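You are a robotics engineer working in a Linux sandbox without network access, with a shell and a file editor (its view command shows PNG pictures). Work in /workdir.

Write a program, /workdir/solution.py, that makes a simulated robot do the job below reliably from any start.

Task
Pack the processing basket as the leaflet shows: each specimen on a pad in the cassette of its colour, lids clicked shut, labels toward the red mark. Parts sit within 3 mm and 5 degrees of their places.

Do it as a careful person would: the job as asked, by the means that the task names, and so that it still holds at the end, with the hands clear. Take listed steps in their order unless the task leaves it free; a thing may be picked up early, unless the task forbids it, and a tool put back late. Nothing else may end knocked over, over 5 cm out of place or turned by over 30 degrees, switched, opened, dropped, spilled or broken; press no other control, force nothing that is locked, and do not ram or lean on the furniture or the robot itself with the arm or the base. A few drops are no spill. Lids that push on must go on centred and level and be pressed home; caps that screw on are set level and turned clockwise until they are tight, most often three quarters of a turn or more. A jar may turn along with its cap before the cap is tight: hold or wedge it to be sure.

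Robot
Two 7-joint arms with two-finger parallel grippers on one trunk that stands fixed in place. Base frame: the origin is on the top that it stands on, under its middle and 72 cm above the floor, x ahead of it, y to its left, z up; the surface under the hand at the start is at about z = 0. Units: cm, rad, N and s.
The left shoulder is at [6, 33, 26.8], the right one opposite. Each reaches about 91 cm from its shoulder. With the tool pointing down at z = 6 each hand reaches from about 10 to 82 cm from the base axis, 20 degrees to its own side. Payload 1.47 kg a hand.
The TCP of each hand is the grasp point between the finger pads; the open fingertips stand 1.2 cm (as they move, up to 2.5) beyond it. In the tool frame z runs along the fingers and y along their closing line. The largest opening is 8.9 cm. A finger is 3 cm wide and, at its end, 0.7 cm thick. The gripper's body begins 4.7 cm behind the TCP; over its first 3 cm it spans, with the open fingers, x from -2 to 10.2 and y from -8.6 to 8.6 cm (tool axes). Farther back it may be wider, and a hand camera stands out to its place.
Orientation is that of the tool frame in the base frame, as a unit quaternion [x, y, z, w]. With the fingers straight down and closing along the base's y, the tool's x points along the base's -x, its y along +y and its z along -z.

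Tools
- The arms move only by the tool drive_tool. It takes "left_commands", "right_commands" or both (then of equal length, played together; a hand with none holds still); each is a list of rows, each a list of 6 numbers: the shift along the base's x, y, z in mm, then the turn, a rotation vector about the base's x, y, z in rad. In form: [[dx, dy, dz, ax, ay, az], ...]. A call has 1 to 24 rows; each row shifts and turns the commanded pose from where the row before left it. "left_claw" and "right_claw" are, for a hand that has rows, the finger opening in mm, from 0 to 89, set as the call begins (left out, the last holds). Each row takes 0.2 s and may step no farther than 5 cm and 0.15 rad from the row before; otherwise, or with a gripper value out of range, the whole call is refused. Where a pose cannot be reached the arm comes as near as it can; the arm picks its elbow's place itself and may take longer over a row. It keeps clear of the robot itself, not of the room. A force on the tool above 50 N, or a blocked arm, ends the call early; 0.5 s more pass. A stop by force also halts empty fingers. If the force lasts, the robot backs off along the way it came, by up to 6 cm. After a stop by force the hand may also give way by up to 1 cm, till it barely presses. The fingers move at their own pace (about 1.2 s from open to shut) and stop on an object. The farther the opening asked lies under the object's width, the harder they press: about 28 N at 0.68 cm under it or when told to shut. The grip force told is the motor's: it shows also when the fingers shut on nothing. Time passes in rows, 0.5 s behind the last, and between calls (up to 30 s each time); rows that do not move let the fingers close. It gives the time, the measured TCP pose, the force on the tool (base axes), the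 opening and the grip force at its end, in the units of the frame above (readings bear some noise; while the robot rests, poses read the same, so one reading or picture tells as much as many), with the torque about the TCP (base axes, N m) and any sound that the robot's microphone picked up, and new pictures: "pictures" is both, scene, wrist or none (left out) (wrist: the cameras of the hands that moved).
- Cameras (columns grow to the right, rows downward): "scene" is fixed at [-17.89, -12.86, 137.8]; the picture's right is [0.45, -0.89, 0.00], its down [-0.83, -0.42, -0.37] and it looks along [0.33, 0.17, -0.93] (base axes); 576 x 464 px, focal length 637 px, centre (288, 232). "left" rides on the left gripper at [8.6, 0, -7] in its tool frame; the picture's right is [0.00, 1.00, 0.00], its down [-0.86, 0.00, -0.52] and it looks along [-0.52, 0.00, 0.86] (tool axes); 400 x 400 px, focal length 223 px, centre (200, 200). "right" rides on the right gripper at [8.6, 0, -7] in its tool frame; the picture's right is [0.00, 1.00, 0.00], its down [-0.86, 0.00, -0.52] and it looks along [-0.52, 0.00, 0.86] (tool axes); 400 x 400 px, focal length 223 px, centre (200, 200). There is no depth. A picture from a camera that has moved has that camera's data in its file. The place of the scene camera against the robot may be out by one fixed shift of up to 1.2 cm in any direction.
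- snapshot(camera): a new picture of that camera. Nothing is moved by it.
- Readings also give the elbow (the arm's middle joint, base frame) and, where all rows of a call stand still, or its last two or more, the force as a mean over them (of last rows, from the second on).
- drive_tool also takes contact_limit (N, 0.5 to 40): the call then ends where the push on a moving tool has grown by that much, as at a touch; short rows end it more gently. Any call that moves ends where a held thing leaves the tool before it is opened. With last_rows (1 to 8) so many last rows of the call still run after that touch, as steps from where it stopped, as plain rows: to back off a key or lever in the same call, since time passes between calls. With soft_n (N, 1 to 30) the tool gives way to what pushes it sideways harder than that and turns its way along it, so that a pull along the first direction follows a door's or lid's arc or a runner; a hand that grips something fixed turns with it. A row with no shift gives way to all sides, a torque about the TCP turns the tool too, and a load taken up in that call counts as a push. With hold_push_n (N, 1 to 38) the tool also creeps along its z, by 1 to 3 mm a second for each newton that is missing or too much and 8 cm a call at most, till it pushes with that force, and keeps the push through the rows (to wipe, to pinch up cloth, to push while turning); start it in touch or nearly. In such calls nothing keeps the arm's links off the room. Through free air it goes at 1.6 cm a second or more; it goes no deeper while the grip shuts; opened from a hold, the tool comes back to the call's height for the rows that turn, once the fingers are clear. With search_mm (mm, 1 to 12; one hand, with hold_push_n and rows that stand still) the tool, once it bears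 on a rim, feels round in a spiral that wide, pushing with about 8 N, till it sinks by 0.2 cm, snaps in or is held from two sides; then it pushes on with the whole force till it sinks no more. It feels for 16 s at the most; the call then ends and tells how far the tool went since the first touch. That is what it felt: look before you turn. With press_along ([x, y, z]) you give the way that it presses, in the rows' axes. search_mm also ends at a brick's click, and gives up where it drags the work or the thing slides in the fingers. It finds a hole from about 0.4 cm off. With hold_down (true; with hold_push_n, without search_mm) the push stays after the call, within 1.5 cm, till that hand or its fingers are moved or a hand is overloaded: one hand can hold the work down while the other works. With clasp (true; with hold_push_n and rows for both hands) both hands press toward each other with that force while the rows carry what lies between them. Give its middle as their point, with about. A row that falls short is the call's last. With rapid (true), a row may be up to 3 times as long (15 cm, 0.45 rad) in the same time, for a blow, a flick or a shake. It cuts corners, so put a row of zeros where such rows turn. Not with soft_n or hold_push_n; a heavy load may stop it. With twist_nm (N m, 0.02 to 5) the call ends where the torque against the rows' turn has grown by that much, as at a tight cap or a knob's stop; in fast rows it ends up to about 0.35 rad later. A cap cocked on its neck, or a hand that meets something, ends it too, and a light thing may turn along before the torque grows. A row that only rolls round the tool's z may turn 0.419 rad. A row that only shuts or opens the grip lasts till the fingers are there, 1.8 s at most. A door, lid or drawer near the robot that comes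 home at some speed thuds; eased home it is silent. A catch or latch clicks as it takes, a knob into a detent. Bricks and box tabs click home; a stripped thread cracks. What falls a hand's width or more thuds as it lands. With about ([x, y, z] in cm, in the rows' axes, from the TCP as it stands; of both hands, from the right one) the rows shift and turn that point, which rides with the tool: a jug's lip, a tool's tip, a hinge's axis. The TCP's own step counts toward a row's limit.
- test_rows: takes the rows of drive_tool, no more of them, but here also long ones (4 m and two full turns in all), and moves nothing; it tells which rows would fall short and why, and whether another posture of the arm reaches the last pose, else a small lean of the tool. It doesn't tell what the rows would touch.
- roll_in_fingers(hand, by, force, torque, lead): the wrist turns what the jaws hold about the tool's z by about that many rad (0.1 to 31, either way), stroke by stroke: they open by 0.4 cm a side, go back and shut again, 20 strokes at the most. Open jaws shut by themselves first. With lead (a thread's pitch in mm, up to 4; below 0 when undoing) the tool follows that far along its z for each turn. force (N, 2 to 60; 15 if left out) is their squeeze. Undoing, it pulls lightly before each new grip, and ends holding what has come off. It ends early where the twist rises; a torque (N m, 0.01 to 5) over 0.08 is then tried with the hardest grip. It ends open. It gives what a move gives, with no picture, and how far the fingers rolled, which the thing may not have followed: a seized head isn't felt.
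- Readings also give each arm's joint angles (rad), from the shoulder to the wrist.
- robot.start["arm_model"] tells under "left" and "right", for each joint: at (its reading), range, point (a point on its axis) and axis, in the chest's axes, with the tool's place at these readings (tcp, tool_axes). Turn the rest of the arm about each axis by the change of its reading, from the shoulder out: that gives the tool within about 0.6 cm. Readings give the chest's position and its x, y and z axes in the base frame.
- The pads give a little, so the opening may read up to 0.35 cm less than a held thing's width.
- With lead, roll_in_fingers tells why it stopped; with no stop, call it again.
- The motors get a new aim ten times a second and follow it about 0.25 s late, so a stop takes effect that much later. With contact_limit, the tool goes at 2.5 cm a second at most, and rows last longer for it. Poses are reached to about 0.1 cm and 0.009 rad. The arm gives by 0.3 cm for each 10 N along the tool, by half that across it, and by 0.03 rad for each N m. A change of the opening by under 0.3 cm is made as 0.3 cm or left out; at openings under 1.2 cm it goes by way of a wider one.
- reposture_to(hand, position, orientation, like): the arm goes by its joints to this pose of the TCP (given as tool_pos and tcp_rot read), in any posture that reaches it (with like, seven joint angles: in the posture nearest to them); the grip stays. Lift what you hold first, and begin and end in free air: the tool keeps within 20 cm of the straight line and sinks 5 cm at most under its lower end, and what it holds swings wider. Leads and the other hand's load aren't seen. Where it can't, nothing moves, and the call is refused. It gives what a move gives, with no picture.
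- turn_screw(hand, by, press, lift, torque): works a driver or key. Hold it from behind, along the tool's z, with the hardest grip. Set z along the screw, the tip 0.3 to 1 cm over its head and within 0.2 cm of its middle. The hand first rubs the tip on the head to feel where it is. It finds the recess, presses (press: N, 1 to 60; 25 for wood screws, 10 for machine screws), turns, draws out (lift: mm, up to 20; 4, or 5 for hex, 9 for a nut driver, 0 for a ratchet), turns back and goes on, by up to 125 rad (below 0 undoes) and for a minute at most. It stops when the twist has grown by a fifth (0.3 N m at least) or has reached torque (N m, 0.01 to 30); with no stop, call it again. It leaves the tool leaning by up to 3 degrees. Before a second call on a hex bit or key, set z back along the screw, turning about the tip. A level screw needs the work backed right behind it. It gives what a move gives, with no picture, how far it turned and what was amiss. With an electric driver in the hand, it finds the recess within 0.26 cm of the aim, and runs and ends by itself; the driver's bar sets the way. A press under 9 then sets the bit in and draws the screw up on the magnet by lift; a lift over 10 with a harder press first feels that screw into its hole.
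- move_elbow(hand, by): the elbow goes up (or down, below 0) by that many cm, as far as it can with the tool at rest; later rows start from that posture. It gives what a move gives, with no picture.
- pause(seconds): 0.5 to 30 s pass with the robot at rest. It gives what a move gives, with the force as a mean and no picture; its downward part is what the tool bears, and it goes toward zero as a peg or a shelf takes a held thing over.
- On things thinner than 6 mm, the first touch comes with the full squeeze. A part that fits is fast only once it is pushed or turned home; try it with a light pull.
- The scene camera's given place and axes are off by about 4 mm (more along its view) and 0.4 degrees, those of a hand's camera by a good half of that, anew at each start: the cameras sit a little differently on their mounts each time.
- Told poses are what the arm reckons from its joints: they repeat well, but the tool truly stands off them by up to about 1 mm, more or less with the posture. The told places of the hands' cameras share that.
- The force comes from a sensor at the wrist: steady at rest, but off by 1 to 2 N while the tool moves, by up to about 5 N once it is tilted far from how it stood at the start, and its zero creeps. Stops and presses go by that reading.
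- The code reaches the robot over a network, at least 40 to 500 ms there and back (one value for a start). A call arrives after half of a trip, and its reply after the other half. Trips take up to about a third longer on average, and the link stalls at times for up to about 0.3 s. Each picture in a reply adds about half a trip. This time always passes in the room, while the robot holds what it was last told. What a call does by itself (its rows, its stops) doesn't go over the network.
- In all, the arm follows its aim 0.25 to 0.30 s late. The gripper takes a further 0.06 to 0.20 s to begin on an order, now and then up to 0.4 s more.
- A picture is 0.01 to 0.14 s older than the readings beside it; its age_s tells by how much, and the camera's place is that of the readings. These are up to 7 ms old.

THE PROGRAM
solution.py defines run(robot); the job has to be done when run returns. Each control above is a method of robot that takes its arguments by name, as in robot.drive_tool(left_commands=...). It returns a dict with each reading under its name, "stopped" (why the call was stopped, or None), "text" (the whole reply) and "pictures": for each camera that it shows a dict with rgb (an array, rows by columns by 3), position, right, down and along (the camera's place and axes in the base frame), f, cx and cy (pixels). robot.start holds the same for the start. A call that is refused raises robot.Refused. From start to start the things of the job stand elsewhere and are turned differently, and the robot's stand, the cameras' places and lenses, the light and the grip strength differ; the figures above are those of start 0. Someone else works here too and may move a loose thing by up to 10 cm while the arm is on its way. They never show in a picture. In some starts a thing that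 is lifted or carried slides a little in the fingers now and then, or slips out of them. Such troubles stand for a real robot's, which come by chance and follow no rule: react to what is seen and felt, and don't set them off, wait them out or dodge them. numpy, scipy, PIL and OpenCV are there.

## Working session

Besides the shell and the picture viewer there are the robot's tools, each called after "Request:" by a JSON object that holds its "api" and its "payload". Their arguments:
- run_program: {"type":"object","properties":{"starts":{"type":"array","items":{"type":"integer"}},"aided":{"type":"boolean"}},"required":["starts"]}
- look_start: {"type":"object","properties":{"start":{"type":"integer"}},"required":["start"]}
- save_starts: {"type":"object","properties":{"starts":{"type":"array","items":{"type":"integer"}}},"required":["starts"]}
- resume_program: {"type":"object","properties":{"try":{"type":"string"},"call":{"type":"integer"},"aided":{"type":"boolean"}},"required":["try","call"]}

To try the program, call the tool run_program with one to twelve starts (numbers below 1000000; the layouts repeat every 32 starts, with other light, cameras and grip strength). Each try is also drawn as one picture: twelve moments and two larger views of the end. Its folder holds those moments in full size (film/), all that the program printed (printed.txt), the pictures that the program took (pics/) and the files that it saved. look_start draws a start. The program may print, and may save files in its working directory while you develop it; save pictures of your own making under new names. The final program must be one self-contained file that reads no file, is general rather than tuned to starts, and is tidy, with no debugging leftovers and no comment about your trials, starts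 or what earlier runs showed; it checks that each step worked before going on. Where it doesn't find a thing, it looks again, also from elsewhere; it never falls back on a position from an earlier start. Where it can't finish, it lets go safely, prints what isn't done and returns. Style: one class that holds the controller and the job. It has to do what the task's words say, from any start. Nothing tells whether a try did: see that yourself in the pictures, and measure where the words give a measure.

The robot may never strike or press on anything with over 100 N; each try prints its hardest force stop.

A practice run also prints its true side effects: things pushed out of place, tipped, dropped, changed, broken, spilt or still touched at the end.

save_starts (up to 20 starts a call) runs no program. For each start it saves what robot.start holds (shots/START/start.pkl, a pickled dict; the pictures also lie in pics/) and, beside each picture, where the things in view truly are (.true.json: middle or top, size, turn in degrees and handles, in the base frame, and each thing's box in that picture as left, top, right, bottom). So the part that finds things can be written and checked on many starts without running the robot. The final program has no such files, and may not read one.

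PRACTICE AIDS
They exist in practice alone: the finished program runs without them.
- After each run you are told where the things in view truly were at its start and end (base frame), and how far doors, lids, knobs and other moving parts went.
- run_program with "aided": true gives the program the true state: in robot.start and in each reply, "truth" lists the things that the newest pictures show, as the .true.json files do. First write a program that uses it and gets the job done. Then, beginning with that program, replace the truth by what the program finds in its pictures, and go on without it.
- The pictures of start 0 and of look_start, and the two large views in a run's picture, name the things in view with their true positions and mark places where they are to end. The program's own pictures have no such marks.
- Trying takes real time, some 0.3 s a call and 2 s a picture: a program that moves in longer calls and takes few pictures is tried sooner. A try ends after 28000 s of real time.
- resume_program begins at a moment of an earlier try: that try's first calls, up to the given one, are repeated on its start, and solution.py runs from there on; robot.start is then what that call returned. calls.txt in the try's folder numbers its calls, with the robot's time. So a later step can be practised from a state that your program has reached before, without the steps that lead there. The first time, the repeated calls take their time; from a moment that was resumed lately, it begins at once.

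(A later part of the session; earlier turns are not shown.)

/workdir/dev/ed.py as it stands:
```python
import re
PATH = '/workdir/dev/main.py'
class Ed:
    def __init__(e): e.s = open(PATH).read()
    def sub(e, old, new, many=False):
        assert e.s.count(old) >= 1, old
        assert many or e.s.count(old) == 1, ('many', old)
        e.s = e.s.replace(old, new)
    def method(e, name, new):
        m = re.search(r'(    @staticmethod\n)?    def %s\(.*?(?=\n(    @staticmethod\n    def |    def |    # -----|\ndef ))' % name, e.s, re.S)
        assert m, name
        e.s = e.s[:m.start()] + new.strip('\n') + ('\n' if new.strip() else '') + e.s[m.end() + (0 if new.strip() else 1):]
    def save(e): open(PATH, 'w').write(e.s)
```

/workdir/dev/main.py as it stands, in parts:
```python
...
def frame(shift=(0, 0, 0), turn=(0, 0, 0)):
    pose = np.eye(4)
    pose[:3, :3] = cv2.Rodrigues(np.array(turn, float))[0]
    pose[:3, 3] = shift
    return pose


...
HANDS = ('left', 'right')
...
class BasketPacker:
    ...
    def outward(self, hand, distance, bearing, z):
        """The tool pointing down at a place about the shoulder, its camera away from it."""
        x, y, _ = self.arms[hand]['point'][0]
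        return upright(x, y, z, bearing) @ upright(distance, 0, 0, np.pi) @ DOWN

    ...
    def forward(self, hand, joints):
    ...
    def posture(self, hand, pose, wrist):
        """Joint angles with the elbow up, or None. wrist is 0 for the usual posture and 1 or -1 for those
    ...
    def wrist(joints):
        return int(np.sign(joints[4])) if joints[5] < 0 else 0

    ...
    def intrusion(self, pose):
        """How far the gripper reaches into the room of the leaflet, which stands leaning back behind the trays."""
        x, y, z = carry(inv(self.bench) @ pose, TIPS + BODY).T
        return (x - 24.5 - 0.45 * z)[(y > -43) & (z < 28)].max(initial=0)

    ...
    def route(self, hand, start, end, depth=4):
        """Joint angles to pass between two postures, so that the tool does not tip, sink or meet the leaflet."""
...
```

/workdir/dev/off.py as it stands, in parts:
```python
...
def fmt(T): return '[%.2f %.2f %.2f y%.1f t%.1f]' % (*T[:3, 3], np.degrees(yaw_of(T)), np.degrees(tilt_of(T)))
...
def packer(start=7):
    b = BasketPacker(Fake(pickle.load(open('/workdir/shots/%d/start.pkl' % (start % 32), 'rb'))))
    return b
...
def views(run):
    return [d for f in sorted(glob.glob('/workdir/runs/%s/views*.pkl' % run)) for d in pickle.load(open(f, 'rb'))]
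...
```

```bash
cd /workdir; ls; ls tries 2>/dev/null | tail -5; D=$(ls -d */048* 048* 2>/dev/null | head -1); echo $D; ls $D; cat dev/mkresume.py; cat dev/leafcheck.py; cat dev/debug.py
```

```text
dev
log.txt
pics
runs
shots
solution.py
start0
runs/048_start218
calls.txt
film
film.png
log.txt
pics
printed.txt
solution.py
views000.pkl
# mkresume.py RUN VIEW NSTEPS [x y z]  -> writes solution.py that goes on from the state of that view; xyz: astray part
import sys, pickle, base64
sys.path.insert(0, '/workdir/dev')
from off import *
run, i, n = sys.argv[1], int(sys.argv[2]), int(sys.argv[3])
V = views(run); d = V[i]
L = lambda ps: [(k, c, p.tolist()) for k, c, p in ps]
st = dict(excess={h: float(x) for h, x in d.get('excess', dict.fromkeys(HANDS, 0)).items()}, mount={h: [v for v in V if v['hand'] == h][-1]['mount'].tolist() for h in HANDS}, basket=d['basket'].tolist(), bench=d['bench'].tolist(),
          tray_yaw=float(d['tray_yaw']), packed=L(d['packed']), sightings=L(d['sightings']), astray=[float(x) for x in sys.argv[4:7]], n=n)
open('/workdir/solution.py', 'w').write(open('/workdir/dev/main.py').read() + open('/workdir/dev/debug.py').read() + '''
ST = %r
class Resumed(Debug):
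    def find_bench(s):
        s.mount = {h: np.array(m) for h, m in ST['mount'].items()}; s.basket = np.array(ST['basket']); s.bench = np.array(ST['bench']); s.tray_yaw = ST['tray_yaw']
        s.packed, s.sightings = ([part(k, c, np.array(p)) for k, c, p in ST[key]] for key in ('packed', 'sightings'))
        s.excess = ST['excess']; s.aim = {h: s.tool(h) for h in HANDS}
        s.first = len(s.packed); s.k = 0
        if ST['astray']: s.sightings.insert(0, part(*LEAFLET[s.first - 1][:2], upright(*ST['astray']), True))
    def find_basket(s): pass
    def install(s, *a):
        s.k += 1
        if s.k >= s.first + ST['n']: raise Setback('enough')
        if s.k >= s.first: super().install(*a)
Debug = Resumed
''' % st)
print('call', d['call'])
# did the leaflet move during the film? pixels, per frame, against the last frame
from off import *
import json, os
still = []
for run in sorted(r for a in sys.argv[1:] for r in glob.glob('/workdir/runs/%s_*' % a)):
    n = int(run.split('start')[1]); b = packer(n); bench(b); v = b.look('scene')
    names = sorted(glob.glob(run + '/film/*.png')); F = [cv2.GaussianBlur(cv2.imread(f, 0), (0, 0), 0.7) for f in names]
    mask = np.zeros_like(F[-1])
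    P = carry(b.bench, [(29, -32, 1), (29, 20, 1), (39, 20, 24), (39, -32, 24)])
    cv2.fillPoly(mask, [np.int32(b.project(v, P) * F[-1].shape[1] / v.rgb.shape[1])], 255)
    pts = cv2.goodFeaturesToTrack(F[-1], 150, 0.02, 5, mask=mask)[:, 0].astype(int) + 30
    F = [cv2.copyMakeBorder(f, 30, 30, 30, 30, cv2.BORDER_REFLECT) for f in F]
    out = []
    for f in F[:-1]:
        d = []
        for x, y in pts:
            _, s, _, loc = cv2.minMaxLoc(cv2.matchTemplate(f[y - 28:y + 29, x - 28:x + 29], F[-1][y - 9:y + 10, x - 9:x + 10], cv2.TM_CCOEFF_NORMED))
            if s > 0.9: d.append(norm(np.subtract(loc, 19)))
        out.append('%.0f' % np.percentile(d, 60) if len(d) > 3 else '?')
    if set(out) <= {'0', '?'} and '0' in out[:2]: still.append(n)
    else: print(os.path.basename(run), ' '.join(out), [os.path.basename(x)[3:-4] for x in names][:-1])
print('still:', still)


# ======== development harness ========
import pickle, time, traceback
np.set_printoptions(precision=2, suppress=True, linewidth=200)
LOG = open('log.txt', 'w')
def log(*a): print(*a, file=LOG, flush=True)
def loud(*a): log('*', *a)
def shout(*a): log('*', *a); print(*a)
def fmt(T): return '[%.2f %.2f %.2f y%.1f t%.1f]' % (*T[:3, 3], np.degrees(yaw_of(T)), np.degrees(tilt_of(T)))
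NAMES = {'basket': 'processing', 'tier': 'upper tier', 'cover': 'basket cover', 'cassette': 'large cassette', 'lid': 'cassette lid', 'pad': 'biopsy', 'specimen': 'inked', 'standing specimen': 'inked', 'upturned lid': 'cassette lid', 'upturned cassette': 'large cassette'}
class Spy:
    def __init__(s, robot): s.r = robot; s.Refused = robot.Refused; s.start = robot.start; s.n = 0; s.truth = None; s.pic = None; s.refused = 0
    def __getattr__(s, name):
        f = getattr(s.r, name)
        def call(**kw):
            try: r = f(**kw)
            except s.Refused as e:
                s.refused += 1; log('  #%d REFUSED' % s.n, name, str(e)[:60], kw.get('hand'), np.round(kw.get('position', 0), 1), np.round(kw.get('like', 0), 1), 'from', np.round(s.owner.joints(kw['hand']), 1) if 'hand' in kw else ''); raise
            s.n += 1
            if name == 'snapshot': s.truth = r.get('truth'); s.pic = r['pictures'][kw['camera']]
            elif name == 'test_rows':
                if 'every row' not in r['text']: log('  #%d test' % s.n, r['text'][:150].replace('\n', ' '))
            else:
                h = kw.get('hand') or ('left' if 'left_commands' in kw else 'right')
                if name == 'move_elbow': log('  #%d elbow' % s.n, h, s.owner.state[h + '_elbow'], '->', r[h + '_elbow'], np.round(r[h + '_joint angles'], 1), 't', r['t'], r['text'][:70].replace('\n', ' '))
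                if r['stopped'] or r.get('heard') or 'short' in r['text'] or h + '_claw' in kw or 'hold_push_n' in kw:
                    log('  #%d' % s.n, name[:5], h, 't', r['t'], r[h + '_tool_pos'], 'F', r[h + '_force'], 'w', r[h + '_width'], r[h + '_finger_force'], 'q', np.round(r[h + '_joint angles'], 1), r.get('heard') or '', (r['stopped'] or '').replace('the force on the tool changed by as much as was asked', 'TOUCH').split('; the commanded')[0][:140], r['text'][:200] if 'short' in r['text'] else '')
            return r
        return call
class Debug(BasketPacker):
    def __init__(s, robot):
        super().__init__(Spy(robot)); s.robot.owner = s; s.views = []; s.nv = 0; s.t0 = time.time(); s.lastfit = ''; s.seats = []; s.step = ''; s.events = []
    def flush(s):
        if s.views: pickle.dump(s.views, open('views%03d.pkl' % (s.nv - len(s.views)), 'wb')); s.views = []
    def true(s, kind, pose):
        c = [t for t in s.robot.truth or [] if NAMES[kind] in t['name']]
        if not c: return ''
        t = min(c, key=lambda t: norm(np.array(t['centre']) - carry(pose, (0, 0, SHAPES[kind].size[2] / 2))))
        d = carry(pose, (0, 0, SHAPES[kind].size[2] / 2 if kind != 'basket' else 3.85)) - t['centre']
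        return 'err %s yaw %.1f tilt %s' % (d, np.degrees(wrap(yaw_of(pose) - np.radians(t['yaw']), SHAPES[kind].period)), t['tilt'])
    def true_seat(s, kind, target):
        T = s.robot.truth or []
        c = [t for t in T if NAMES[kind] in t['name']]; b = [t for t in T if NAMES['basket'] in t['name']]
        if not c or not b: return None
        B = upright(*b[0]['centre'][:2], 0, np.radians(b[0]['yaw']))
        if abs(wrap(yaw_of(B) - yaw_of(s.basket))) > 1: return 'BASKET FLIPPED'
        G = B @ upright(np.sign(target[0, 3]) * 4.1 * (kind not in PLATES), CAVITY_Y * (kind in ('pad', 'specimen', 'lid')), target[2, 3] + SHAPES[kind].size[2] / 2)
        t = min(c, key=lambda t: norm(t['centre'] - G[:3, 3]))
        if norm(t['centre'] - G[:3, 3]) > 2.2: return None
        return np.r_[carry(inv(G), t['centre']), np.degrees(wrap(np.radians(t['yaw']) - yaw_of(G), SHAPES[kind].period)) * (kind != 'specimen'), t['tilt']]
    def look(s, hand):
        v = super().look(hand); v.n = s.nv; s.nv += 1
        pic = dict(s.robot.pic); pic['rgb'] = cv2.imencode('.png', pic['rgb'])[1]
        s.views.append(dict(hand=hand, pic=pic, truth=s.robot.truth, state={k: x for k, x in s.state.items() if k.startswith(hand)}, mount=s.mount.get(hand), excess=dict(s.excess), call=s.robot.n, basket=s.basket, tray_yaw=s.tray_yaw, bench=s.bench,
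                            packed=[(p.kind, p.colour, p.pose) for p in s.packed], sightings=[(p.kind, p.colour, p.pose) for p in s.sightings],
                            held=s.held and (s.held.kind, s.held.colour, s.held.pose), grasp=s.held and vars(s.held.grasp)))
        if len(s.views) >= 60: s.flush()
        return v
    def detect(s, view, item, centre, radius):
        r = super().detect(view, item, centre, radius); log('  v%d detect' % view.n, item.kind, item.colour, radius, [fmt(p) for p in r]); return r
    def inspect(s, view, item):
        r = super().inspect(view, item); (log if r else loud)('  v%d inspect' % view.n, s.step, r, fmt(item.pose), s.true(item.kind, item.pose), s.lastfit); return r
    def examine(s, item, **k):
        t = time.time(); p = item.pose; r = super().examine(item, **k); loud('  v%d examine' % (s.nv - 1), s.step, fmt(p), '->', r and fmt(item.pose), 'UPTURNED' * (' ' in item.kind), s.true(item.kind, item.pose), '%ds' % (time.time() - t)); return r
    def hover(s, item, *a):
        t = time.time(); r = super().hover(item, *a)
        if r: h, g = item.hand, item.grasp; (log if g.proper else loud)('  hover #%d' % s.robot.n, s.step, h, g.spot, 'cost %.1f' % g.cost, fmt(s.aim[h]), np.round(s.joints(h), 1), '%ds' % (time.time() - t))
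        else: loud('  hover FAILED #%d' % s.robot.n, s.step, fmt(item.pose), '%ds' % (time.time() - t))
        return r
    def close_on(s, *a):
        r = super().close_on(*a)
        if not r: loud('  close_on failed #%d' % s.robot.n, s.step, s.lastfit)
        return r
    def set_aside(s):
        item = s.held; super().set_aside(); loud('  set aside #%d' % s.robot.n, s.step, fmt(item.pose), item.astray and 'ASTRAY' or '')
    def find_spots(s, hand, item):
        if hand in item.spots: return
        t = time.time(); super().find_spots(hand, item); r = item.spots[hand]; loud('  v%d spots' % (s.nv - 1), s.step, hand, len(r), [fmt(p) for p in r[:1]], '%ds' % (time.time() - t))
    def neighbours(s, *a):
        t = time.time(); r = super().neighbours(*a); (loud if r else log)('  around', [(p.kind, fmt(p.pose)) for p in r], '%ds' % (time.time() - t)); return r
    def make_room(s, *a):
        r = super().make_room(*a); loud('  make_room #%d' % s.robot.n, s.step, r); return r
    def glide(s, hand, *a):
        n = s.robot.refused; r = super().glide(hand, *a)
        if s.robot.refused > n and s.step: loud('  refused #%d' % s.robot.n, s.step, bool(s.held))
        return r
    def fit(s, views, *a, **k):
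        r = super().fit(views, *a, **k); s.lastfit = '(%d/%d)' % (r.count, r.probes)
        if len(views) > 1 and a[2] is LOOSE and len(a) > 3: log('  v%d both' % views[1].n, fmt(r.pose), s.true(a[0][0].kind, r.pose), s.lastfit)
        return r
    def lock(s, *a, **k):
        r = super().lock(*a, **k); s.lastfit = '(%d/%d)' % (r.count, r.probes); return r
    def track_basket(s, view, *a, **k):
        before = s.basket; r = super().track_basket(view, *a, **k); (loud if apart(before, s.basket) > 1.5 and s.step else log)('  v%d basket' % view.n, r, fmt(s.basket), s.true('basket', s.basket), s.lastfit); return r
    def solve_mount(s, hand, *a):
        r = super().solve_mount(hand, *a); log('  mount', hand, r, s.mount[hand][:3, 3], turn_of(s.mount[hand]) * 1000, fmt(s.basket), s.true('basket', s.basket)); return r
    def gauge(s, hand, v):
        r = super().gauge(hand, v); (log if r else loud)('  gauge', hand, r, round(s.excess[hand], 3), s.mount[hand][:3, 3]); return r
    def measure_hold(s, view, *a):
        r = super().measure_hold(view, *a); slip = s.held.pose @ s.held.grasp.pose
        (loud if tilt_of(slip) > 0.06 or norm(slip[:3, 3]) > 0.45 else log)('  v%d hold' % view.n, s.step, fmt(slip), s.true(r.kind, r.pose), s.lastfit); return r
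    def lower(s, item, goal):
        n = s.robot.n; r = super().lower(item, goal); (log if r and s.robot.n - n < 9 else loud)('  lower', s.step, r, s.robot.n - n, (s.tool(item.hand) - s.release_pose(item, s.basket @ goal))[:3, 3]); return r
    def press(s, item, *a):
        r = super().press(item, *a); (log if r and item.kind == 'lid' else loud)('  press #%d' % s.robot.n, s.step, r); return r
    def slide(s, item, goal):
        loud('  slide #%d' % s.robot.n, s.step, fmt(inv(goal) @ item.pose), s.true_seat(item.kind, s.goal)); super().slide(item, goal)
    def view_seat(s, item):
        r = super().view_seat(item); (log if r else loud)('  v%d seat' % (s.nv - 1), s.step, r, fmt(s.offset(item, s.goal)), s.true(item.kind, item.pose), s.lastfit); return r
    def note(s, e):
        loud('SETBACK #%d v%d' % (s.robot.n, s.nv), s.step, e); s.events.append('%s %s' % (s.step, ' '.join(str(e).split()[2:5])))
    def install(s, kind, colour, target):
        s.goal = target; s.step = '%d:%s' % (len(s.packed), kind); log('== %s %s #%d t=%s real=%d' % (s.step, colour, s.robot.n, s.state['t'], time.time() - s.t0))
        try: super().install(kind, colour, target)
        except Setback: raise
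        except Exception: shout(traceback.format_exc()[-700:]); raise
        e = s.true_seat(kind, target); log('  TRUE', s.step, e); s.seats.append((s.step, e))
def run(robot):
    d = Debug(robot)
    def init(self, *a):
        Exception.__init__(self, *a)
        if 'was found that' not in a[0]: d.note(self)
    Setback.__init__ = init
    try: d.run()
    except Exception: shout(traceback.format_exc()[-700:])
    E = [(k, e) for k, e in d.seats if e is not None]
    if d.events: print(d.events)
    if E and not any(isinstance(e, str) for _, e in E):
        print('worst true:', [(k, e.round(2).tolist()) for k, e in sorted(E, key=lambda x: -max(norm(x[1][:3]) / 0.3, abs(x[1][3]) / 5, x[1][4] / 5))[:2]])
    elif E: print(E[0])
    shout(np.array(list(d.excess.values())), 'calls', d.robot.n, 'refused', d.robot.refused, 'views', d.nv, 'real', int(time.time() - d.t0))
    d.flush()
```

```bash
cd /workdir; cut -c1-220 runs/048_start218/log.txt | head -50; sed -n 186,215p runs/048_start218/calls.txt | cut -c1-260; cat dev/off.py
```

```text
== 4:pad teal #0 t=257.5 real=0
  v2 detect pad teal 9.7 ['[65.61 -32.32 1.10 y-81.2 t0.0]']
  v3 both [65.75 -31.90 -0.04 y-83.5 t4.4] err [ 0.05  0.11 -0.05] yaw -0.5 tilt 180 (71/71)
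  v2 detect specimen yellow 8.9 []
  v2 detect specimen green 8.9 []
  v2 detect lid None 10.1 []
  v2 detect tier None 16.4 []
  v2 detect cassette blue 10.75 []
  v2 detect cassette orange 10.75 []
  v2 detect specimen blue 8.9 []
  v2 detect specimen orange 8.9 []
  v2 detect cover None 16.4 []
  around [] 0s
*   v3 examine 4:pad [65.88 -31.81 -0.39 y-83.5 t0.7] -> [65.75 -31.90 -0.07 y-83.6 t4.5]  err [ 0.05  0.12 -0.07] yaw -0.6 tilt 180 10s
*   v3 examine 4:pad [57.92 -30.56 11.47 y-0.0 t0.0] -> [65.75 -31.90 -0.07 y-83.6 t4.5]  err [ 0.05  0.12 -0.07] yaw -0.6 tilt 180 30s
  #17 drive right t 279.5 [46.12, -20.58, 24.02] F [0.1, 0.2, 0.0] w 8.84 0.0 q [ 0.2 -0.2  0.1  2.2  0.   1.1 -0. ]   
*   v5 spots 4:pad right 8 ['[48.27 -2.31 0.00 y-81.2 t0.0]'] 20s
  #21 drive right t 284.7 [46.12, -45.43, 23.96] F [0.1, 0.0, 0.1] w 5.37 0.0 q [-0.3 -0.2 -0.   2.2 -0.   1.1  0. ]   
*   hover #27 4:pad right (0, 1) cost 5.7 [66.14 -30.78 14.19 y6.5 t13.6] [ 0.3  0.8 -0.4  1.2  0.2  1.4  3. ] 44s
  v7 both [65.79 -31.90 -0.19 y-83.6 t0.8] err [ 0.09  0.1  -0.19] yaw -0.6 tilt 180 (88/88)
  #33 drive right t 303.4 [63.7, -32.16, 2.82] F [0.1, -0.1, 0.0] w 4.29 17.9 q [ 0.3  0.8 -0.3  1.5  0.2  1.1  2.9]   
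  #42 repos right t 315.7 [52.23, -16.38, 14.05] F [0.0, 0.2, 0.0] w 3.92 0.0 q [ 0.5  0.1 -0.2  2.3 -0.   0.6  0.2] thud stopped (right hand): the held thing left the tool 
* SETBACK #43 v8 4:pad the pad left the fingers
*   set aside #43 4:pad [50.16 -16.74 11.23 y100.1 t0.1] ASTRAY
  v10 detect pad teal 9.7 ['[54.49 -8.36 1.10 y-87.2 t0.0]']
  v11 both [54.89 -8.54 -0.02 y-90.3 t0.9] err [ 0.1   0.06 -0.02] yaw -0.3 tilt 0 (88/88)
  v10 detect specimen yellow 8.9 []
  v10 detect specimen green 8.9 []
  v10 detect lid None 10.1 []
  v10 detect tier None 16.4 []
  v10 detect cassette blue 10.75 []
  v10 detect cassette orange 10.75 []
  v10 detect specimen blue 8.9 []
  v10 detect specimen orange 8.9 []
  v10 detect cover None 16.4 []
  around [] 0s
*   v11 examine 4:pad [54.92 -8.57 -0.00 y-90.4 t0.5] -> [54.90 -8.54 0.00 y-90.4 t0.0]  err [0.1  0.06 0.  ] yaw -0.4 tilt 0 15s
*   v11 examine 4:pad [50.16 -16.74 11.23 y100.1 t0.1] -> [54.90 -8.54 0.00 y-90.4 t0.0]  err [0.1  0.06 0.  ] yaw -0.4 tilt 0 22s
  #52 drive right t 333.1 [55.8, -12.33, 16.04] F [0.1, 0.3, -0.1] w 5.43 0.1 q [ 0.4  0.3 -0.   1.9  0.   1.  -2.9]   
  hover #54 4:pad right (0, 0) cost 0.0 [54.90 -8.54 13.00 y-0.4 t0.0] [ 0.5  0.4 -0.   1.9  0.   0.9 -2.7] 24s
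  v13 both [54.88 -8.57 0.01 y-90.6 t1.3] err [0.08 0.03 0.01] yaw -0.6 tilt 0 (88/88)
  #60 drive right t 344.1 [54.84, -8.58, 2.48] F [-0.1, 0.0, 0.7] w 4.4 17.9 q [ 0.5  0.5  0.   1.9 -0.   0.7 -2.7]   
  v14 hold 4:pad [-0.04 -0.03 0.02 y0.2 t1.0] err [-0.    0.07 -0.06] yaw -0.1 tilt 0 (29/29)
  v14 basket True [32.30 5.38 0.01 y-174.9 t0.1] err [ 0.01  0.08 -0.04] yaw 0.1 tilt 0 (101/101)
  v15 hold 4:pad [0.02 -0.01 -0.01 y0.1 t0.1] err [0.01 0.   0.  ] yaw -0.0 tilt 1 (28/28)
  #70 drive right t 362.8 [28.24, 4.45, 5.92] F [0.0, 0.1, 0.4] w 4.4 18.4 q [ 1.1  0.2 -0.1  2.4  0.   0.6  2.5]  stopped in row 12 (right hand): TOUCH 
  #71 drive right t 364.1 [28.26, 4.48, 5.91] F [-0.1, 0.1, 1.1] w 4.4 18.2 q [ 1.1  0.2 -0.1  2.4  0.   0.6  2.5]  stopped in row 3 (right hand): TOUCH 
  lower 4:pad True 6 [0.   0.04 0.05]
  #72 drive right t 365.7 [28.26, 4.48, 5.9] F [0.0, 0.1, 0.2] w 5.13 0.0 q [ 1.1  0.2 -0.1  2.4  0.   0.6  2.5]   
  v16 basket True [32.29 5.36 -0.01 y-175.0 t0.0] err [-0.01  0.06 -0.06] yaw 0.0 tilt 0 (41/41)
186 293.0 s snapshot
187 297.9 s drive_tool
188 298.0 s snapshot
189 299.1 s drive_tool
190 301.9 s drive_tool
191 303.4 s drive_tool
192 305.0 s drive_tool
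193 306.5 s drive_tool
194 307.7 s reposture_to
195 308.9 s reposture_to
196 310.4 s reposture_to
197 312.0 s reposture_to
198 313.2 s reposture_to
199 314.6 s reposture_to
200 315.7 s reposture_to
201 317.3 s drive_tool
202 319.4 s reposture_to
203 319.6 s snapshot
204 320.8 s reposture_to
205 320.9 s snapshot
206 325.0 s reposture_to
207 325.1 s snapshot
208 326.1 s reposture_to
209 326.2 s snapshot
210 333.1 s drive_tool
211 334.3 s reposture_to
212 334.4 s test_rows
213 334.5 s snapshot
214 338.8 s drive_tool
215 338.9 s snapshot
# offline replay of recorded views
import sys, pickle, time, glob
sys.path.insert(0, '/workdir/dev')
from main import *
import main
np.set_printoptions(precision=2, suppress=True, linewidth=200)
def fmt(T): return '[%.2f %.2f %.2f y%.1f t%.1f]' % (*T[:3, 3], np.degrees(yaw_of(T)), np.degrees(tilt_of(T)))
class Fake:
    Refused = Exception
    def __init__(s, start): s.start = start
    def snapshot(s, camera): return {'pictures': {camera: s.pic}}
def packer(start=7):
    b = BasketPacker(Fake(pickle.load(open('/workdir/shots/%d/start.pkl' % (start % 32), 'rb'))))
    return b
def bench(b):
    b.robot.pic = b.robot.start['pictures']['scene']; b.find_bench()
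def views(run):
    return [d for f in sorted(glob.glob('/workdir/runs/%s/views*.pkl' % run)) for d in pickle.load(open(f, 'rb'))]
def rgb(d):
    im = d['pic']['rgb']
    return im if im.ndim == 3 else cv2.imdecode(im, 1)
def load(b, d):
    b.robot.pic = dict(d['pic'], rgb=rgb(d)); b.state.update(d['state']); b.mount[d['hand']] = d['mount']; b.basket = d['basket']
    b.excess = d.get('excess', dict.fromkeys(HANDS, 0.0))
    b.packed = [part(*p) for p in d['packed']]; b.sightings = [part(*p) for p in d.get('sightings', [])]
    b.held = part(*d['held']) if d['held'] else None
    b.tray_yaw = d.get('tray_yaw', -np.pi / 2)
    if d.get('bench') is not None: b.bench = d['bench']
    if b.held: b.held.hand = d['hand']; b.held.grasp = Record(**d['grasp']) if d.get('grasp') else None
    return b.look(d['hand'])
def draw(b, view, parts, scale=2.5):
    im = cv2.resize(np.clip(view.rgb[..., ::-1] * 1.2, 0, 255).astype('u1'), None, fx=scale, fy=scale, interpolation=cv2.INTER_CUBIC)
    for p in parts:
        for pts, col in ((p.shape.marks[:, :3], (0, 0, 255)), (p.shape.hull, (255, 0, 255))):
            if len(pts):
                w = carry(p.pose, pts)
                for q, ok in zip(b.project(view, w), b.visible(view, w, parts)):
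                    cv2.circle(im, tuple(np.round((q + 0.5) * scale - 0.5).astype(int).tolist()), 2, col if ok else (255, 128, 0), -1)
    return im
```

View /workdir/runs/048_start218/film.png

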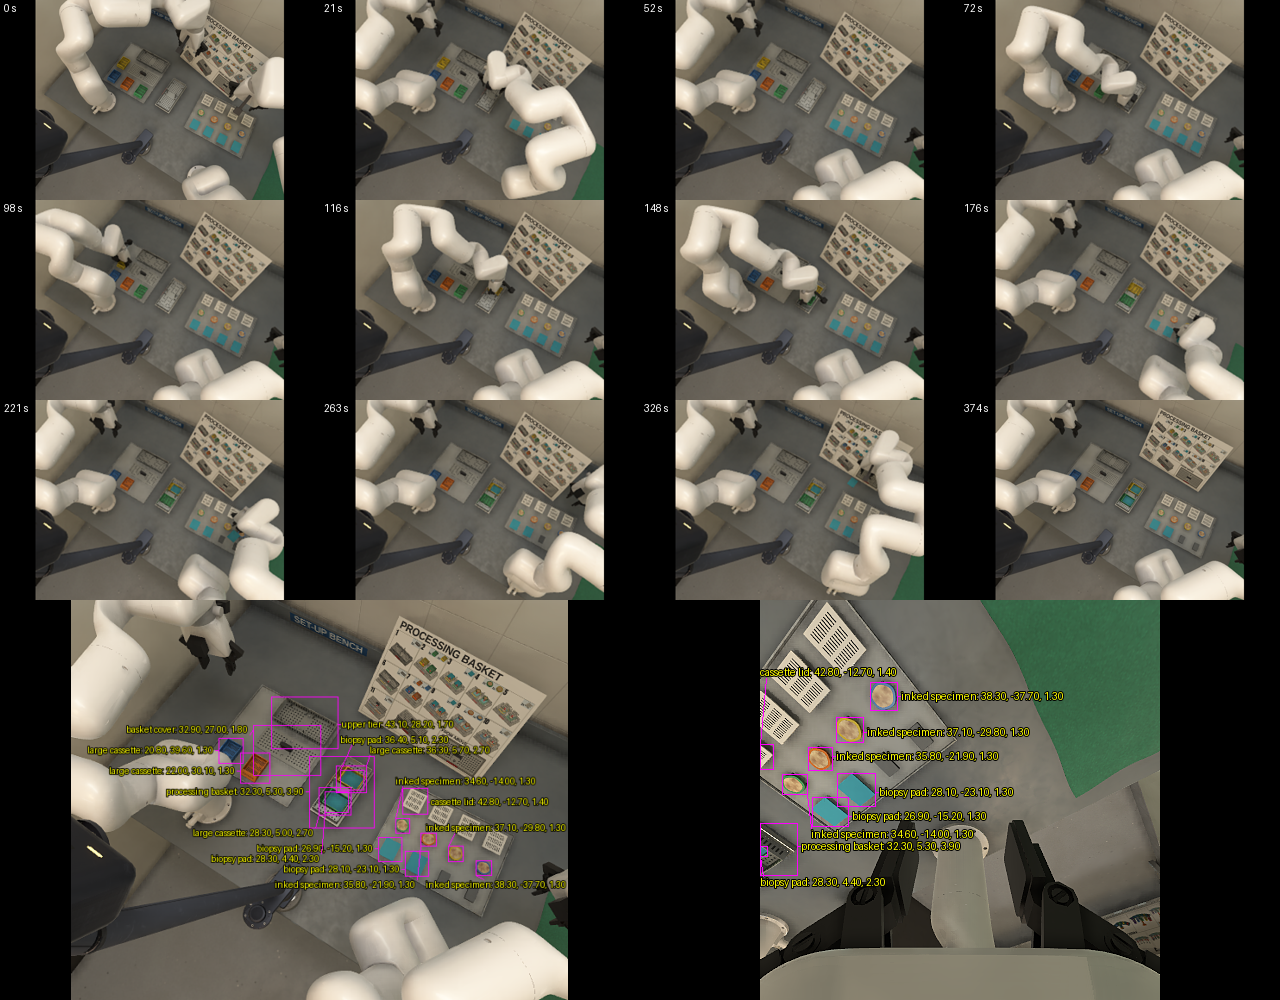

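```bash
cd /workdir/dev; cp main.py main_v18.py; python3 - <<'E'
from ed import Ed
e=Ed()
e.sub('''    def intrusion(self, pose):''','''    def intrusion(self, pose, margin=0):''')
e.sub('''(x - 24.5 - 0.45 * z)[''','''(x + margin - 24.5 - 0.45 * z)[''')
e.sub('''until it is clear of the leaflet."""
        return frame(-self.intrusion(pose) *''','''until it is well clear of the leaflet."""
        return frame(-self.intrusion(pose, 4.5) *''')
e.sub('''                      or course[:, 3].min() < even[:, 3].min() - 0.5 or max(map(self.intrusion, poses[1:-1])) > 0.7):''',
'''                      or course[:, 3].min() < even[:, 3].min() - 0.5
                      or any(self.intrusion(pose, 3) for pose in poses[1:-1])):''')
e.save()
E
cat > t_routes.py <<'E'
from off import *
import main_v17
tot=np.zeros(3,int)
for run in sorted(r for a in sys.argv[1:] for r in glob.glob('/workdir/runs/%s_*' % a)):
    name=run.split('/')[-1]; n=int(name.split('start')[1]); V=views(name)
    b=packer(n); o=main_v17.BasketPacker(b.robot)
    V=[d for d in V if d['hand'] in HANDS]
    if not V: continue
    b.bench=o.bench=V[-1]['bench']
    last={}; old=new=0; worst=0; prev=None
    park={}
    for hand in HANDS:
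        side = 1 if hand == 'left' else -1
        p=min([b.outward(hand, 26, side * bearing, 30) for bearing in np.arange(0.5, -0.6, -0.1)],key=b.overhang)
        park[hand]=p
    for d in V:
        h=d['hand']; q=np.array(d['state'][h+'_joint angles'])
        st=last.get(h) if prev==h else b.posture(h,park[h],b.wrist(q))
        if st is not None and b.wrist(st)==b.wrist(q):
            old+=1+len(o.route(h,st,q)); new+=1+len(b.route(h,st,q))
        worst=max(worst,b.intrusion(b.forward(h,q)[0],3))
        last[h]=q; prev=h
    print(n,n%32,old,new,'worst %.1f'%worst,[round(b.intrusion(p,3),1) for p in park.values()])
E
python3 t_routes.py 045 046 047
```

```text
186 26 6 6 worst 0.0 [np.float64(0.0), np.float64(0.0)]
197 5 113 126 worst 1.5 [np.float64(0.0), np.float64(0.0)]
198 6 127 187 worst 8.6 [np.float64(0.0), np.float64(0.0)]
199 7 124 141 worst 1.2 [np.float64(0.0), np.float64(0.0)]
200 8 113 122 worst 1.1 [np.float64(0.0), np.float64(0.0)]
201 9 114 114 worst 0.0 [np.float64(0.0), np.float64(0.0)]
202 10 112 127 worst 1.9 [np.float64(0.0), np.float64(0.0)]
203 11 110 117 worst 1.6 [np.float64(0.0), np.float64(0.0)]
204 12 111 111 worst 0.0 [np.float64(0.0), np.float64(0.0)]
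205 13 127 157 worst 1.6 [np.float64(0.0), np.float64(0.0)]
206 14 120 139 worst 8.3 [np.float64(0.0), np.float64(0.0)]
207 15 111 121 worst 1.6 [np.float64(0.0), np.float64(0.0)]
208 16 113 124 worst 1.5 [np.float64(0.0), np.float64(0.0)]
209 17 109 109 worst 0.0 [np.float64(0.0), np.float64(0.0)]
210 18 106 113 worst 1.1 [np.float64(0.0), np.float64(0.0)]
211 19 114 127 worst 4.0 [np.float64(0.0), np.float64(0.0)]
212 20 111 113 worst 0.4 [np.float64(0.0), np.float64(0.0)]
213 21 113 113 worst 0.6 [np.float64(0.0), np.float64(0.0)]
214 22 110 123 worst 8.1 [np.float64(0.0), np.float64(0.0)]
215 23 133 218 worst 8.5 [np.float64(0.0), np.float64(0.0)]
216 24 117 132 worst 8.4 [np.float64(0.0), np.float64(0.0)]
217 25 132 135 worst 0.6 [np.float64(0.0), np.float64(8.8)]
218 26 170 222 worst 17.2 [np.float64(0.0), np.float64(0.0)]
219 27 137 157 worst 11.2 [np.float64(0.0), np.float64(0.0)]
220 28 109 121 worst 2.1 [np.float64(0.0), np.float64(0.0)]
```

```bash
cd /workdir/dev; cat > t_intr.py <<'E'
from off import *
for run in sorted(r for a in sys.argv[1:] for r in glob.glob('/workdir/runs/%s_*' % a)):
    name=run.split('/')[-1]; n=int(name.split('start')[1]); V=views(name)
    b=packer(n); b.bench=V[-1]['bench']
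    for i,d in enumerate(V):
        h=d['hand']
        if h not in HANDS: continue
        T=b.forward(h,np.array(d['state'][h+'_joint angles']))[0]
        if b.intrusion(T)>0: print(n,'v',i,h,len(d['packed']),d['held'] and d['held'][0],fmt(inv(b.bench)@T),'%.1f'%b.intrusion(T))
E
python3 t_intr.py 046 047 | head -50
```

```text
198 v 89 right 13 None [26.32 -23.62 13.00 y-89.0 t0.5] 1.1
198 v 90 right 13 None [26.33 -23.59 4.05 y-89.1 t0.0] 5.2
198 v 116 right 17 None [24.03 -35.57 13.66 y-174.0 t5.7] 2.4
198 v 117 right 17 None [23.01 -35.50 4.46 y-173.8 t6.0] 5.6
198 v 118 right 17 None [26.25 -26.27 13.02 y-88.9 t0.2] 1.0
198 v 119 right 17 None [26.26 -26.36 4.19 y-89.1 t0.2] 5.0
206 v 35 right 4 None [26.39 -31.65 13.06 y-92.7 t0.2] 1.2
206 v 36 right 4 None [26.49 -31.43 4.07 y-92.7 t0.1] 5.3
211 v 84 right 13 None [22.41 -14.40 4.07 y-42.7 t0.0] 1.0
214 v 34 right 4 None [26.30 -25.10 13.04 y-90.3 t0.4] 1.1
214 v 35 right 4 None [26.27 -25.08 4.09 y-90.5 t0.1] 5.1
215 v 37 right 4 None [22.35 -12.86 3.90 y-41.5 t0.3] 1.0
215 v 92 right 12 None [28.42 -19.70 15.90 y-136.4 t0.3] 4.0
215 v 96 right 12 None [27.77 -15.52 3.91 y2.9 t5.4] 4.6
215 v 97 right 12 None [28.62 -19.46 15.95 y-132.2 t0.1] 3.8
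215 v 99 right 12 None [25.82 -14.09 13.35 y-87.2 t4.6] 0.6
215 v 100 right 12 None [26.63 -13.87 4.07 y-87.5 t4.7] 5.5
215 v 101 right 12 None [26.32 -28.89 12.94 y-86.7 t0.1] 1.2
215 v 102 right 12 None [26.37 -28.86 3.64 y-86.6 t0.2] 5.4
216 v 26 right 3 None [26.46 -39.75 13.06 y-90.0 t0.3] 1.2
216 v 27 right 3 None [26.58 -39.73 4.08 y-90.2 t0.3] 5.4
218 v 35 right 4 None [27.30 -43.51 16.07 y-177.5 t0.3] 3.3
218 v 36 right 4 None [26.91 -35.46 16.08 y-177.6 t0.2] 3.1
218 v 37 right 4 None [40.79 -43.46 16.00 y-87.6 t0.1] 14.2
218 v 38 right 4 None [32.74 -43.69 15.91 y-87.7 t0.1] 6.1
218 v 39 right 4 None [36.78 -41.47 13.09 y0.9 t0.4] 8.9
218 v 40 right 4 None [36.73 -41.69 4.00 y0.8 t0.2] 13.0
219 v 35 right 3 None [26.47 -39.66 13.14 y-177.0 t0.1] 4.1
219 v 36 right 3 None [26.35 -39.60 3.81 y-177.0 t0.1] 8.2
```

```bash
cd /workdir; python3 dev/lint.py; awk 'length>120' dev/main.py; python3 dev/mkresume.py 047_start218 35 1 57.92 -30.56 11.47
```

```text
never called __init__
unknown attrs set()
unused top []
long lines [] lines 1575
call 160
```

Request:
{"api": "resume_program", "payload": {"try": "047_start218", "call": 158, "aided": true}}

```text
start 218: the program ran to its end; ended at 333 s after 52 calls; force stops 0; side effects: none; picture: runs/049_start218/film.png
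truly, at the start (base frame, cm): processing basket middle [32.3, 5.3, 3.9], turned -175.0 degrees; upper tier middle [43.1, 28.2, 1.7], turned -83.0 degrees; large cassette middle [31.0, 41.3, 1.3], turned -83.0 degrees; biopsy pad middle [26.9, -15.2, 1.3], turned -81.0 degrees; inked specimen middle [37.1, -29.8, 1.3], turned -81.0 degrees; large cassette middle [23.2, 20.7, 1.3], turned -83.0 degrees; biopsy pad middle [28.1, -23.1, 1.3], turned -81.0 degrees; inked specimen middle [34.6, -14.0, 1.3], turned -81.0 degrees; large cassette middle [20.8, 39.6, 1.3], turned -83.0 degrees; biopsy pad middle [29.4, -31.0, 1.3], turned -81.0 degrees; inked specimen middle [38.3, -37.7, 1.3], turned -81.0 degrees; large cassette middle [22.0, 30.1, 1.3], turned -83.0 degrees; biopsy pad middle [30.6, -38.9, 1.3], turned -81.0 degrees; inked specimen middle [35.8, -21.9, 1.3], turned -81.0 degrees; basket cover middle [32.9, 27.0, 1.8], turned -83.0 degrees; cassette lid middle [42.8, -12.7, 1.4], turned -81.0 degrees
truly, at the end (base frame, cm): processing basket middle [32.3, 5.3, 3.9], turned -175.0 degrees; upper tier middle [43.1, 28.2, 1.7], turned -83.0 degrees; large cassette middle [36.3, 5.7, 2.7], turned -175.0 degrees; biopsy pad middle [26.9, -15.2, 1.3], turned -81.0 degrees; inked specimen middle [37.1, -29.8, 1.3], turned -81.0 degrees; large cassette middle [28.3, 5.0, 2.7], turned -175.0 degrees; biopsy pad middle [28.1, -23.1, 1.3], turned -81.0 degrees; inked specimen middle [34.6, -14.0, 1.3], turned -81.0 degrees; large cassette middle [20.8, 39.6, 1.3], turned -83.0 degrees; biopsy pad middle [36.4, 5.1, 2.3], turned 5.0 degrees; inked specimen middle [38.3, -37.7, 1.3], turned -81.0 degrees; large cassette middle [22.0, 30.1, 1.3], turned -83.0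 degrees; biopsy pad middle [28.3, 4.4, 2.3], turned -174.0 degrees; inked specimen middle [35.8, -21.9, 1.3], turned -81.0 degrees; basket cover middle [32.9, 27.0, 1.8], turned -83.0 degrees; cassette lid middle [42.8, -12.7, 1.4], turned -81.0 degrees
Stopped: enough. Not packed: yellow specimen, green specimen, lid, lid, tier, blue cassette, orange cassette, teal pad, teal pad, blue specimen, orange specimen, lid, lid, cover
['4:pad ']
worst true: [('4:pad', [-0.04, -0.1, 0.03, 1.0, 180.0])]
[-0.01 -0.01] calls 52 refused 0 views 9 real 268
```

```bash
cd /workdir; grep -v detect runs/049_start218/log.txt | cut -c1-200 | head -30; cd dev; python3 leafcheck.py 048 049; python3 - <<'E'
import cv2,glob,numpy as np
f=sorted(glob.glob('/workdir/runs/049_start218/film/*.png'))
cv2.imwrite('/tmp/a.png',np.hstack([cv2.imread(f[2]),cv2.imread(f[-1])]))
E
```

```text
== 4:pad teal #0 t=257.5 real=0
  v3 both [65.75 -31.87 -0.11 y-83.6 t3.0] err [ 0.05  0.13 -0.11] yaw -0.6 tilt 180 (52/52)
  around [] 0s
*   v3 examine 4:pad [65.01 -32.24 1.24 y-14.2 t41.1] -> [65.75 -31.87 0.00 y-83.6 t0.0]  err [0.05 0.13 0.  ] yaw -0.6 tilt 180 15s
*   v3 examine 4:pad [57.92 -30.56 11.47 y-0.0 t0.0] -> [65.75 -31.87 0.00 y-83.6 t0.0]  err [0.05 0.13 0.  ] yaw -0.6 tilt 180 46s
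  #16 drive right t 282.3 [48.6, -29.59, 16.0] F [0.2, 0.1, 0.0] w 5.37 0.0 q [ 0.1 -0.1  0.   2.3 -0.   0.9  0.7]   
  hover #22 4:pad right (0, 0) cost 0.0 [65.75 -31.87 13.00 y6.4 t0.0] [ 0.1  0.5 -0.1  1.6  0.   1.   3. ] 47s
  v5 both [65.80 -31.90 -0.23 y-83.8 t0.7] err [ 0.1   0.1  -0.23] yaw -0.8 tilt 180 (88/88)
  #28 drive right t 300.0 [65.78, -31.94, 2.49] F [-0.5, 0.2, 0.3] w 4.4 16.7 q [ 0.1  0.7 -0.1  1.7  0.1  0.8  3. ]   
  v6 hold 4:pad [0.07 -0.00 0.11 y0.0 t0.1] err [-0.04  0.06 -0.13] yaw -0.1 tilt 180 (28/28)
  v6 basket True [32.27 5.39 0.03 y-174.9 t0.2] err [-0.02  0.09 -0.02] yaw 0.1 tilt 0 (101/101)
  v7 hold 4:pad [0.15 -0.02 0.09 y0.1 t1.1] err [-0.04  0.04 -0.11] yaw -0.0 tilt 179 (27/27)
  #44 drive right t 322.4 [28.17, 4.62, 5.92] F [-0.2, -0.2, 0.6] w 4.36 15.8 q [ 1.   0.2  0.   2.3 -0.   0.6  2.5]  stopped in row 12 (right hand): TOUCH 
  #45 drive right t 323.8 [28.19, 4.61, 5.94] F [-0.1, -0.4, 1.5] w 4.36 15.6 q [ 1.   0.2  0.   2.3 -0.   0.6  2.5]  stopped in row 4 (right hand): TOUCH 
  lower 4:pad True 8 [-0.01  0.02  0.05]
  #46 drive right t 325.0 [28.19, 4.61, 5.93] F [-0.1, 0.0, -0.1] w 5.08 0.1 q [ 1.   0.2  0.   2.3 -0.   0.6  2.5]   
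  v8 basket True [32.28 5.35 -0.01 y-175.0 t0.0] err [-0.01  0.05 -0.06] yaw 0.0 tilt 0 (41/41)
  v8 seat 4:pad True [-0.11 -0.00 -0.04 y1.9 t0.2] err [ 0.04  0.   -0.07] yaw 0.8 tilt 180 (29/30)
  TRUE 4:pad [ -0.04  -0.1    0.03   1.   180.  ]
* SETBACK #51 v9 4:pad enough
* [-0.01 -0.01] calls 52 refused 0 views 9 real 268
048_start218 0 1 1 19 7 16 16 0 0 0 0 ['0s', '21s', '52s', '72s', '98s', '116s', '148s', '176s', '221s', '263s', '326s']
still: [218]
```

View /tmp/a.png

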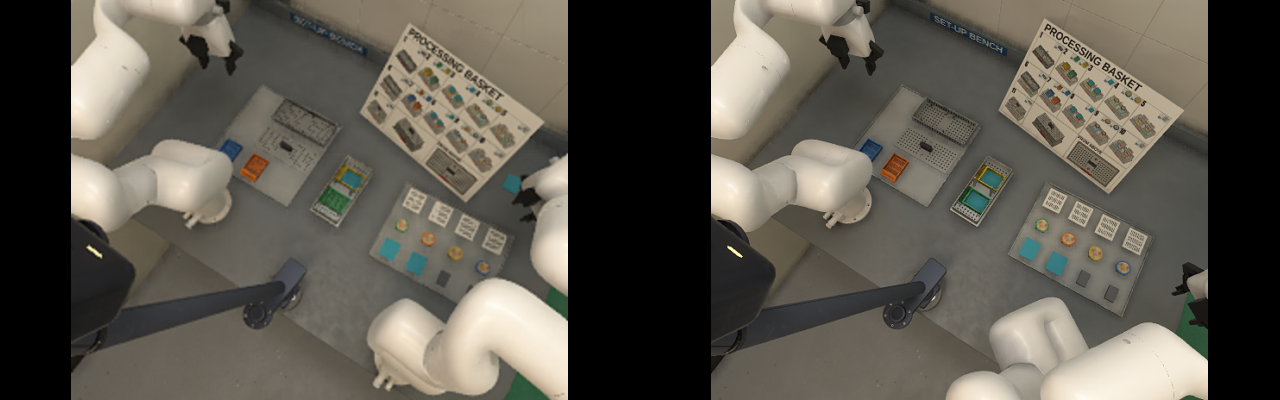

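```bash
cd /workdir/dev; python3 - <<'E'
import cv2,glob,numpy as np
f=sorted(glob.glob('/workdir/runs/049_start218/film/*.png'))
T=[]
for x in f[:12]:
    im=cv2.imread(x)[0:260,330:570].copy(); im=cv2.resize(im,None,fx=1.3,fy=1.3)
    cv2.circle(im,(int((468-330)*1.3),int(203*1.3)),3,(0,0,255),-1); cv2.circle(im,(int((408-330)*1.3),int(24*1.3)),3,(0,0,255),-1)
    cv2.putText(im,x.split('/')[-1],(2,330),0,0.5,(0,255,255)); T.append(im)
cv2.imwrite('/tmp/a.png',np.vstack([np.hstack(T[i:i+4]) for i in (0,4,8)]))
E
sed -n 158,200p ../runs/049_start218/calls.txt | tr '\n' ';'
```

```text
158 257.5 s drive_tool;159 258.8 s reposture_to;160 260.3 s reposture_to;161 261.2 s reposture_to;162 262.2 s reposture_to;163 263.3 s reposture_to;164 264.2 s reposture_to;165 265.2 s reposture_to;166 267.0 s reposture_to;167 267.2 s snapshot;168 268.1 s reposture_to;169 268.2 s snapshot;170 272.5 s reposture_to;171 272.6 s snapshot;172 273.8 s reposture_to;173 273.9 s snapshot;174 282.3 s drive_tool;175 284.6 s reposture_to;176 286.1 s reposture_to;177 287.2 s reposture_to;178 288.2 s reposture_to;179 289.6 s reposture_to;180 289.8 s test_rows;181 289.9 s snapshot;182 294.2 s drive_tool;183 294.3 s snapshot;184 295.2 s drive_tool;185 298.0 s drive_tool;186 300.0 s drive_tool;187 301.6 s drive_tool;188 303.1 s drive_tool;189 304.7 s reposture_to;190 305.6 s reposture_to;191 306.6 s reposture_to;192 308.4 s reposture_to;193 310.5 s reposture_to;194 310.6 s test_rows;195 310.7 s snapshot;196 313.0 s drive_tool;197 316.0 s drive_tool;198 316.1 s snapshot;199 317.3 s drive_tool;200 318.3 s drive_tool;
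```

View /tmp/a.png

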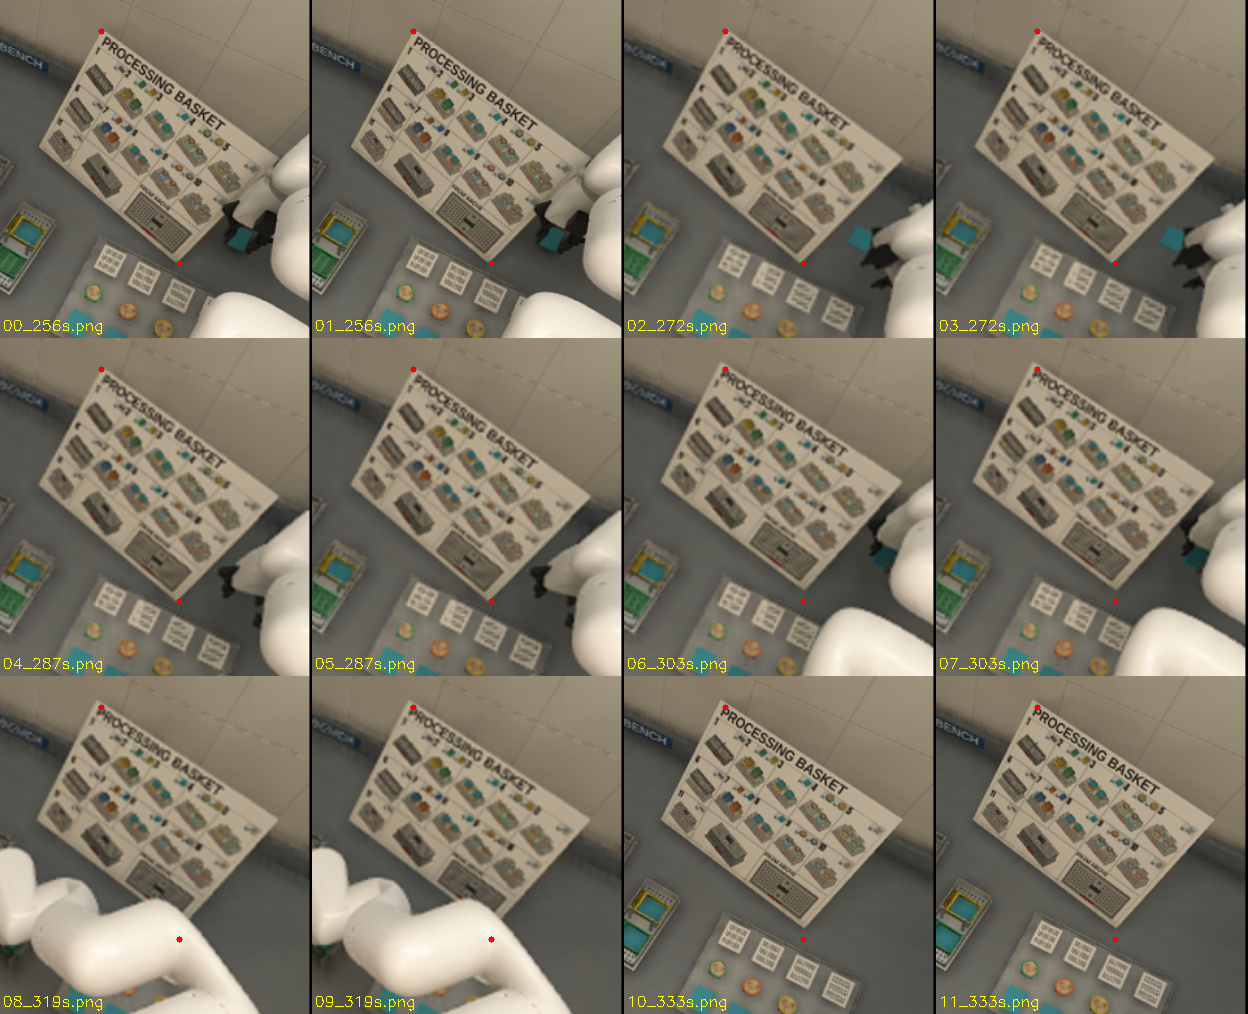

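```bash
cd /workdir; cp dev/main.py dev/main_v19.py; cat dev/main.py dev/debug.py > solution.py
```

```text
(no output)
```

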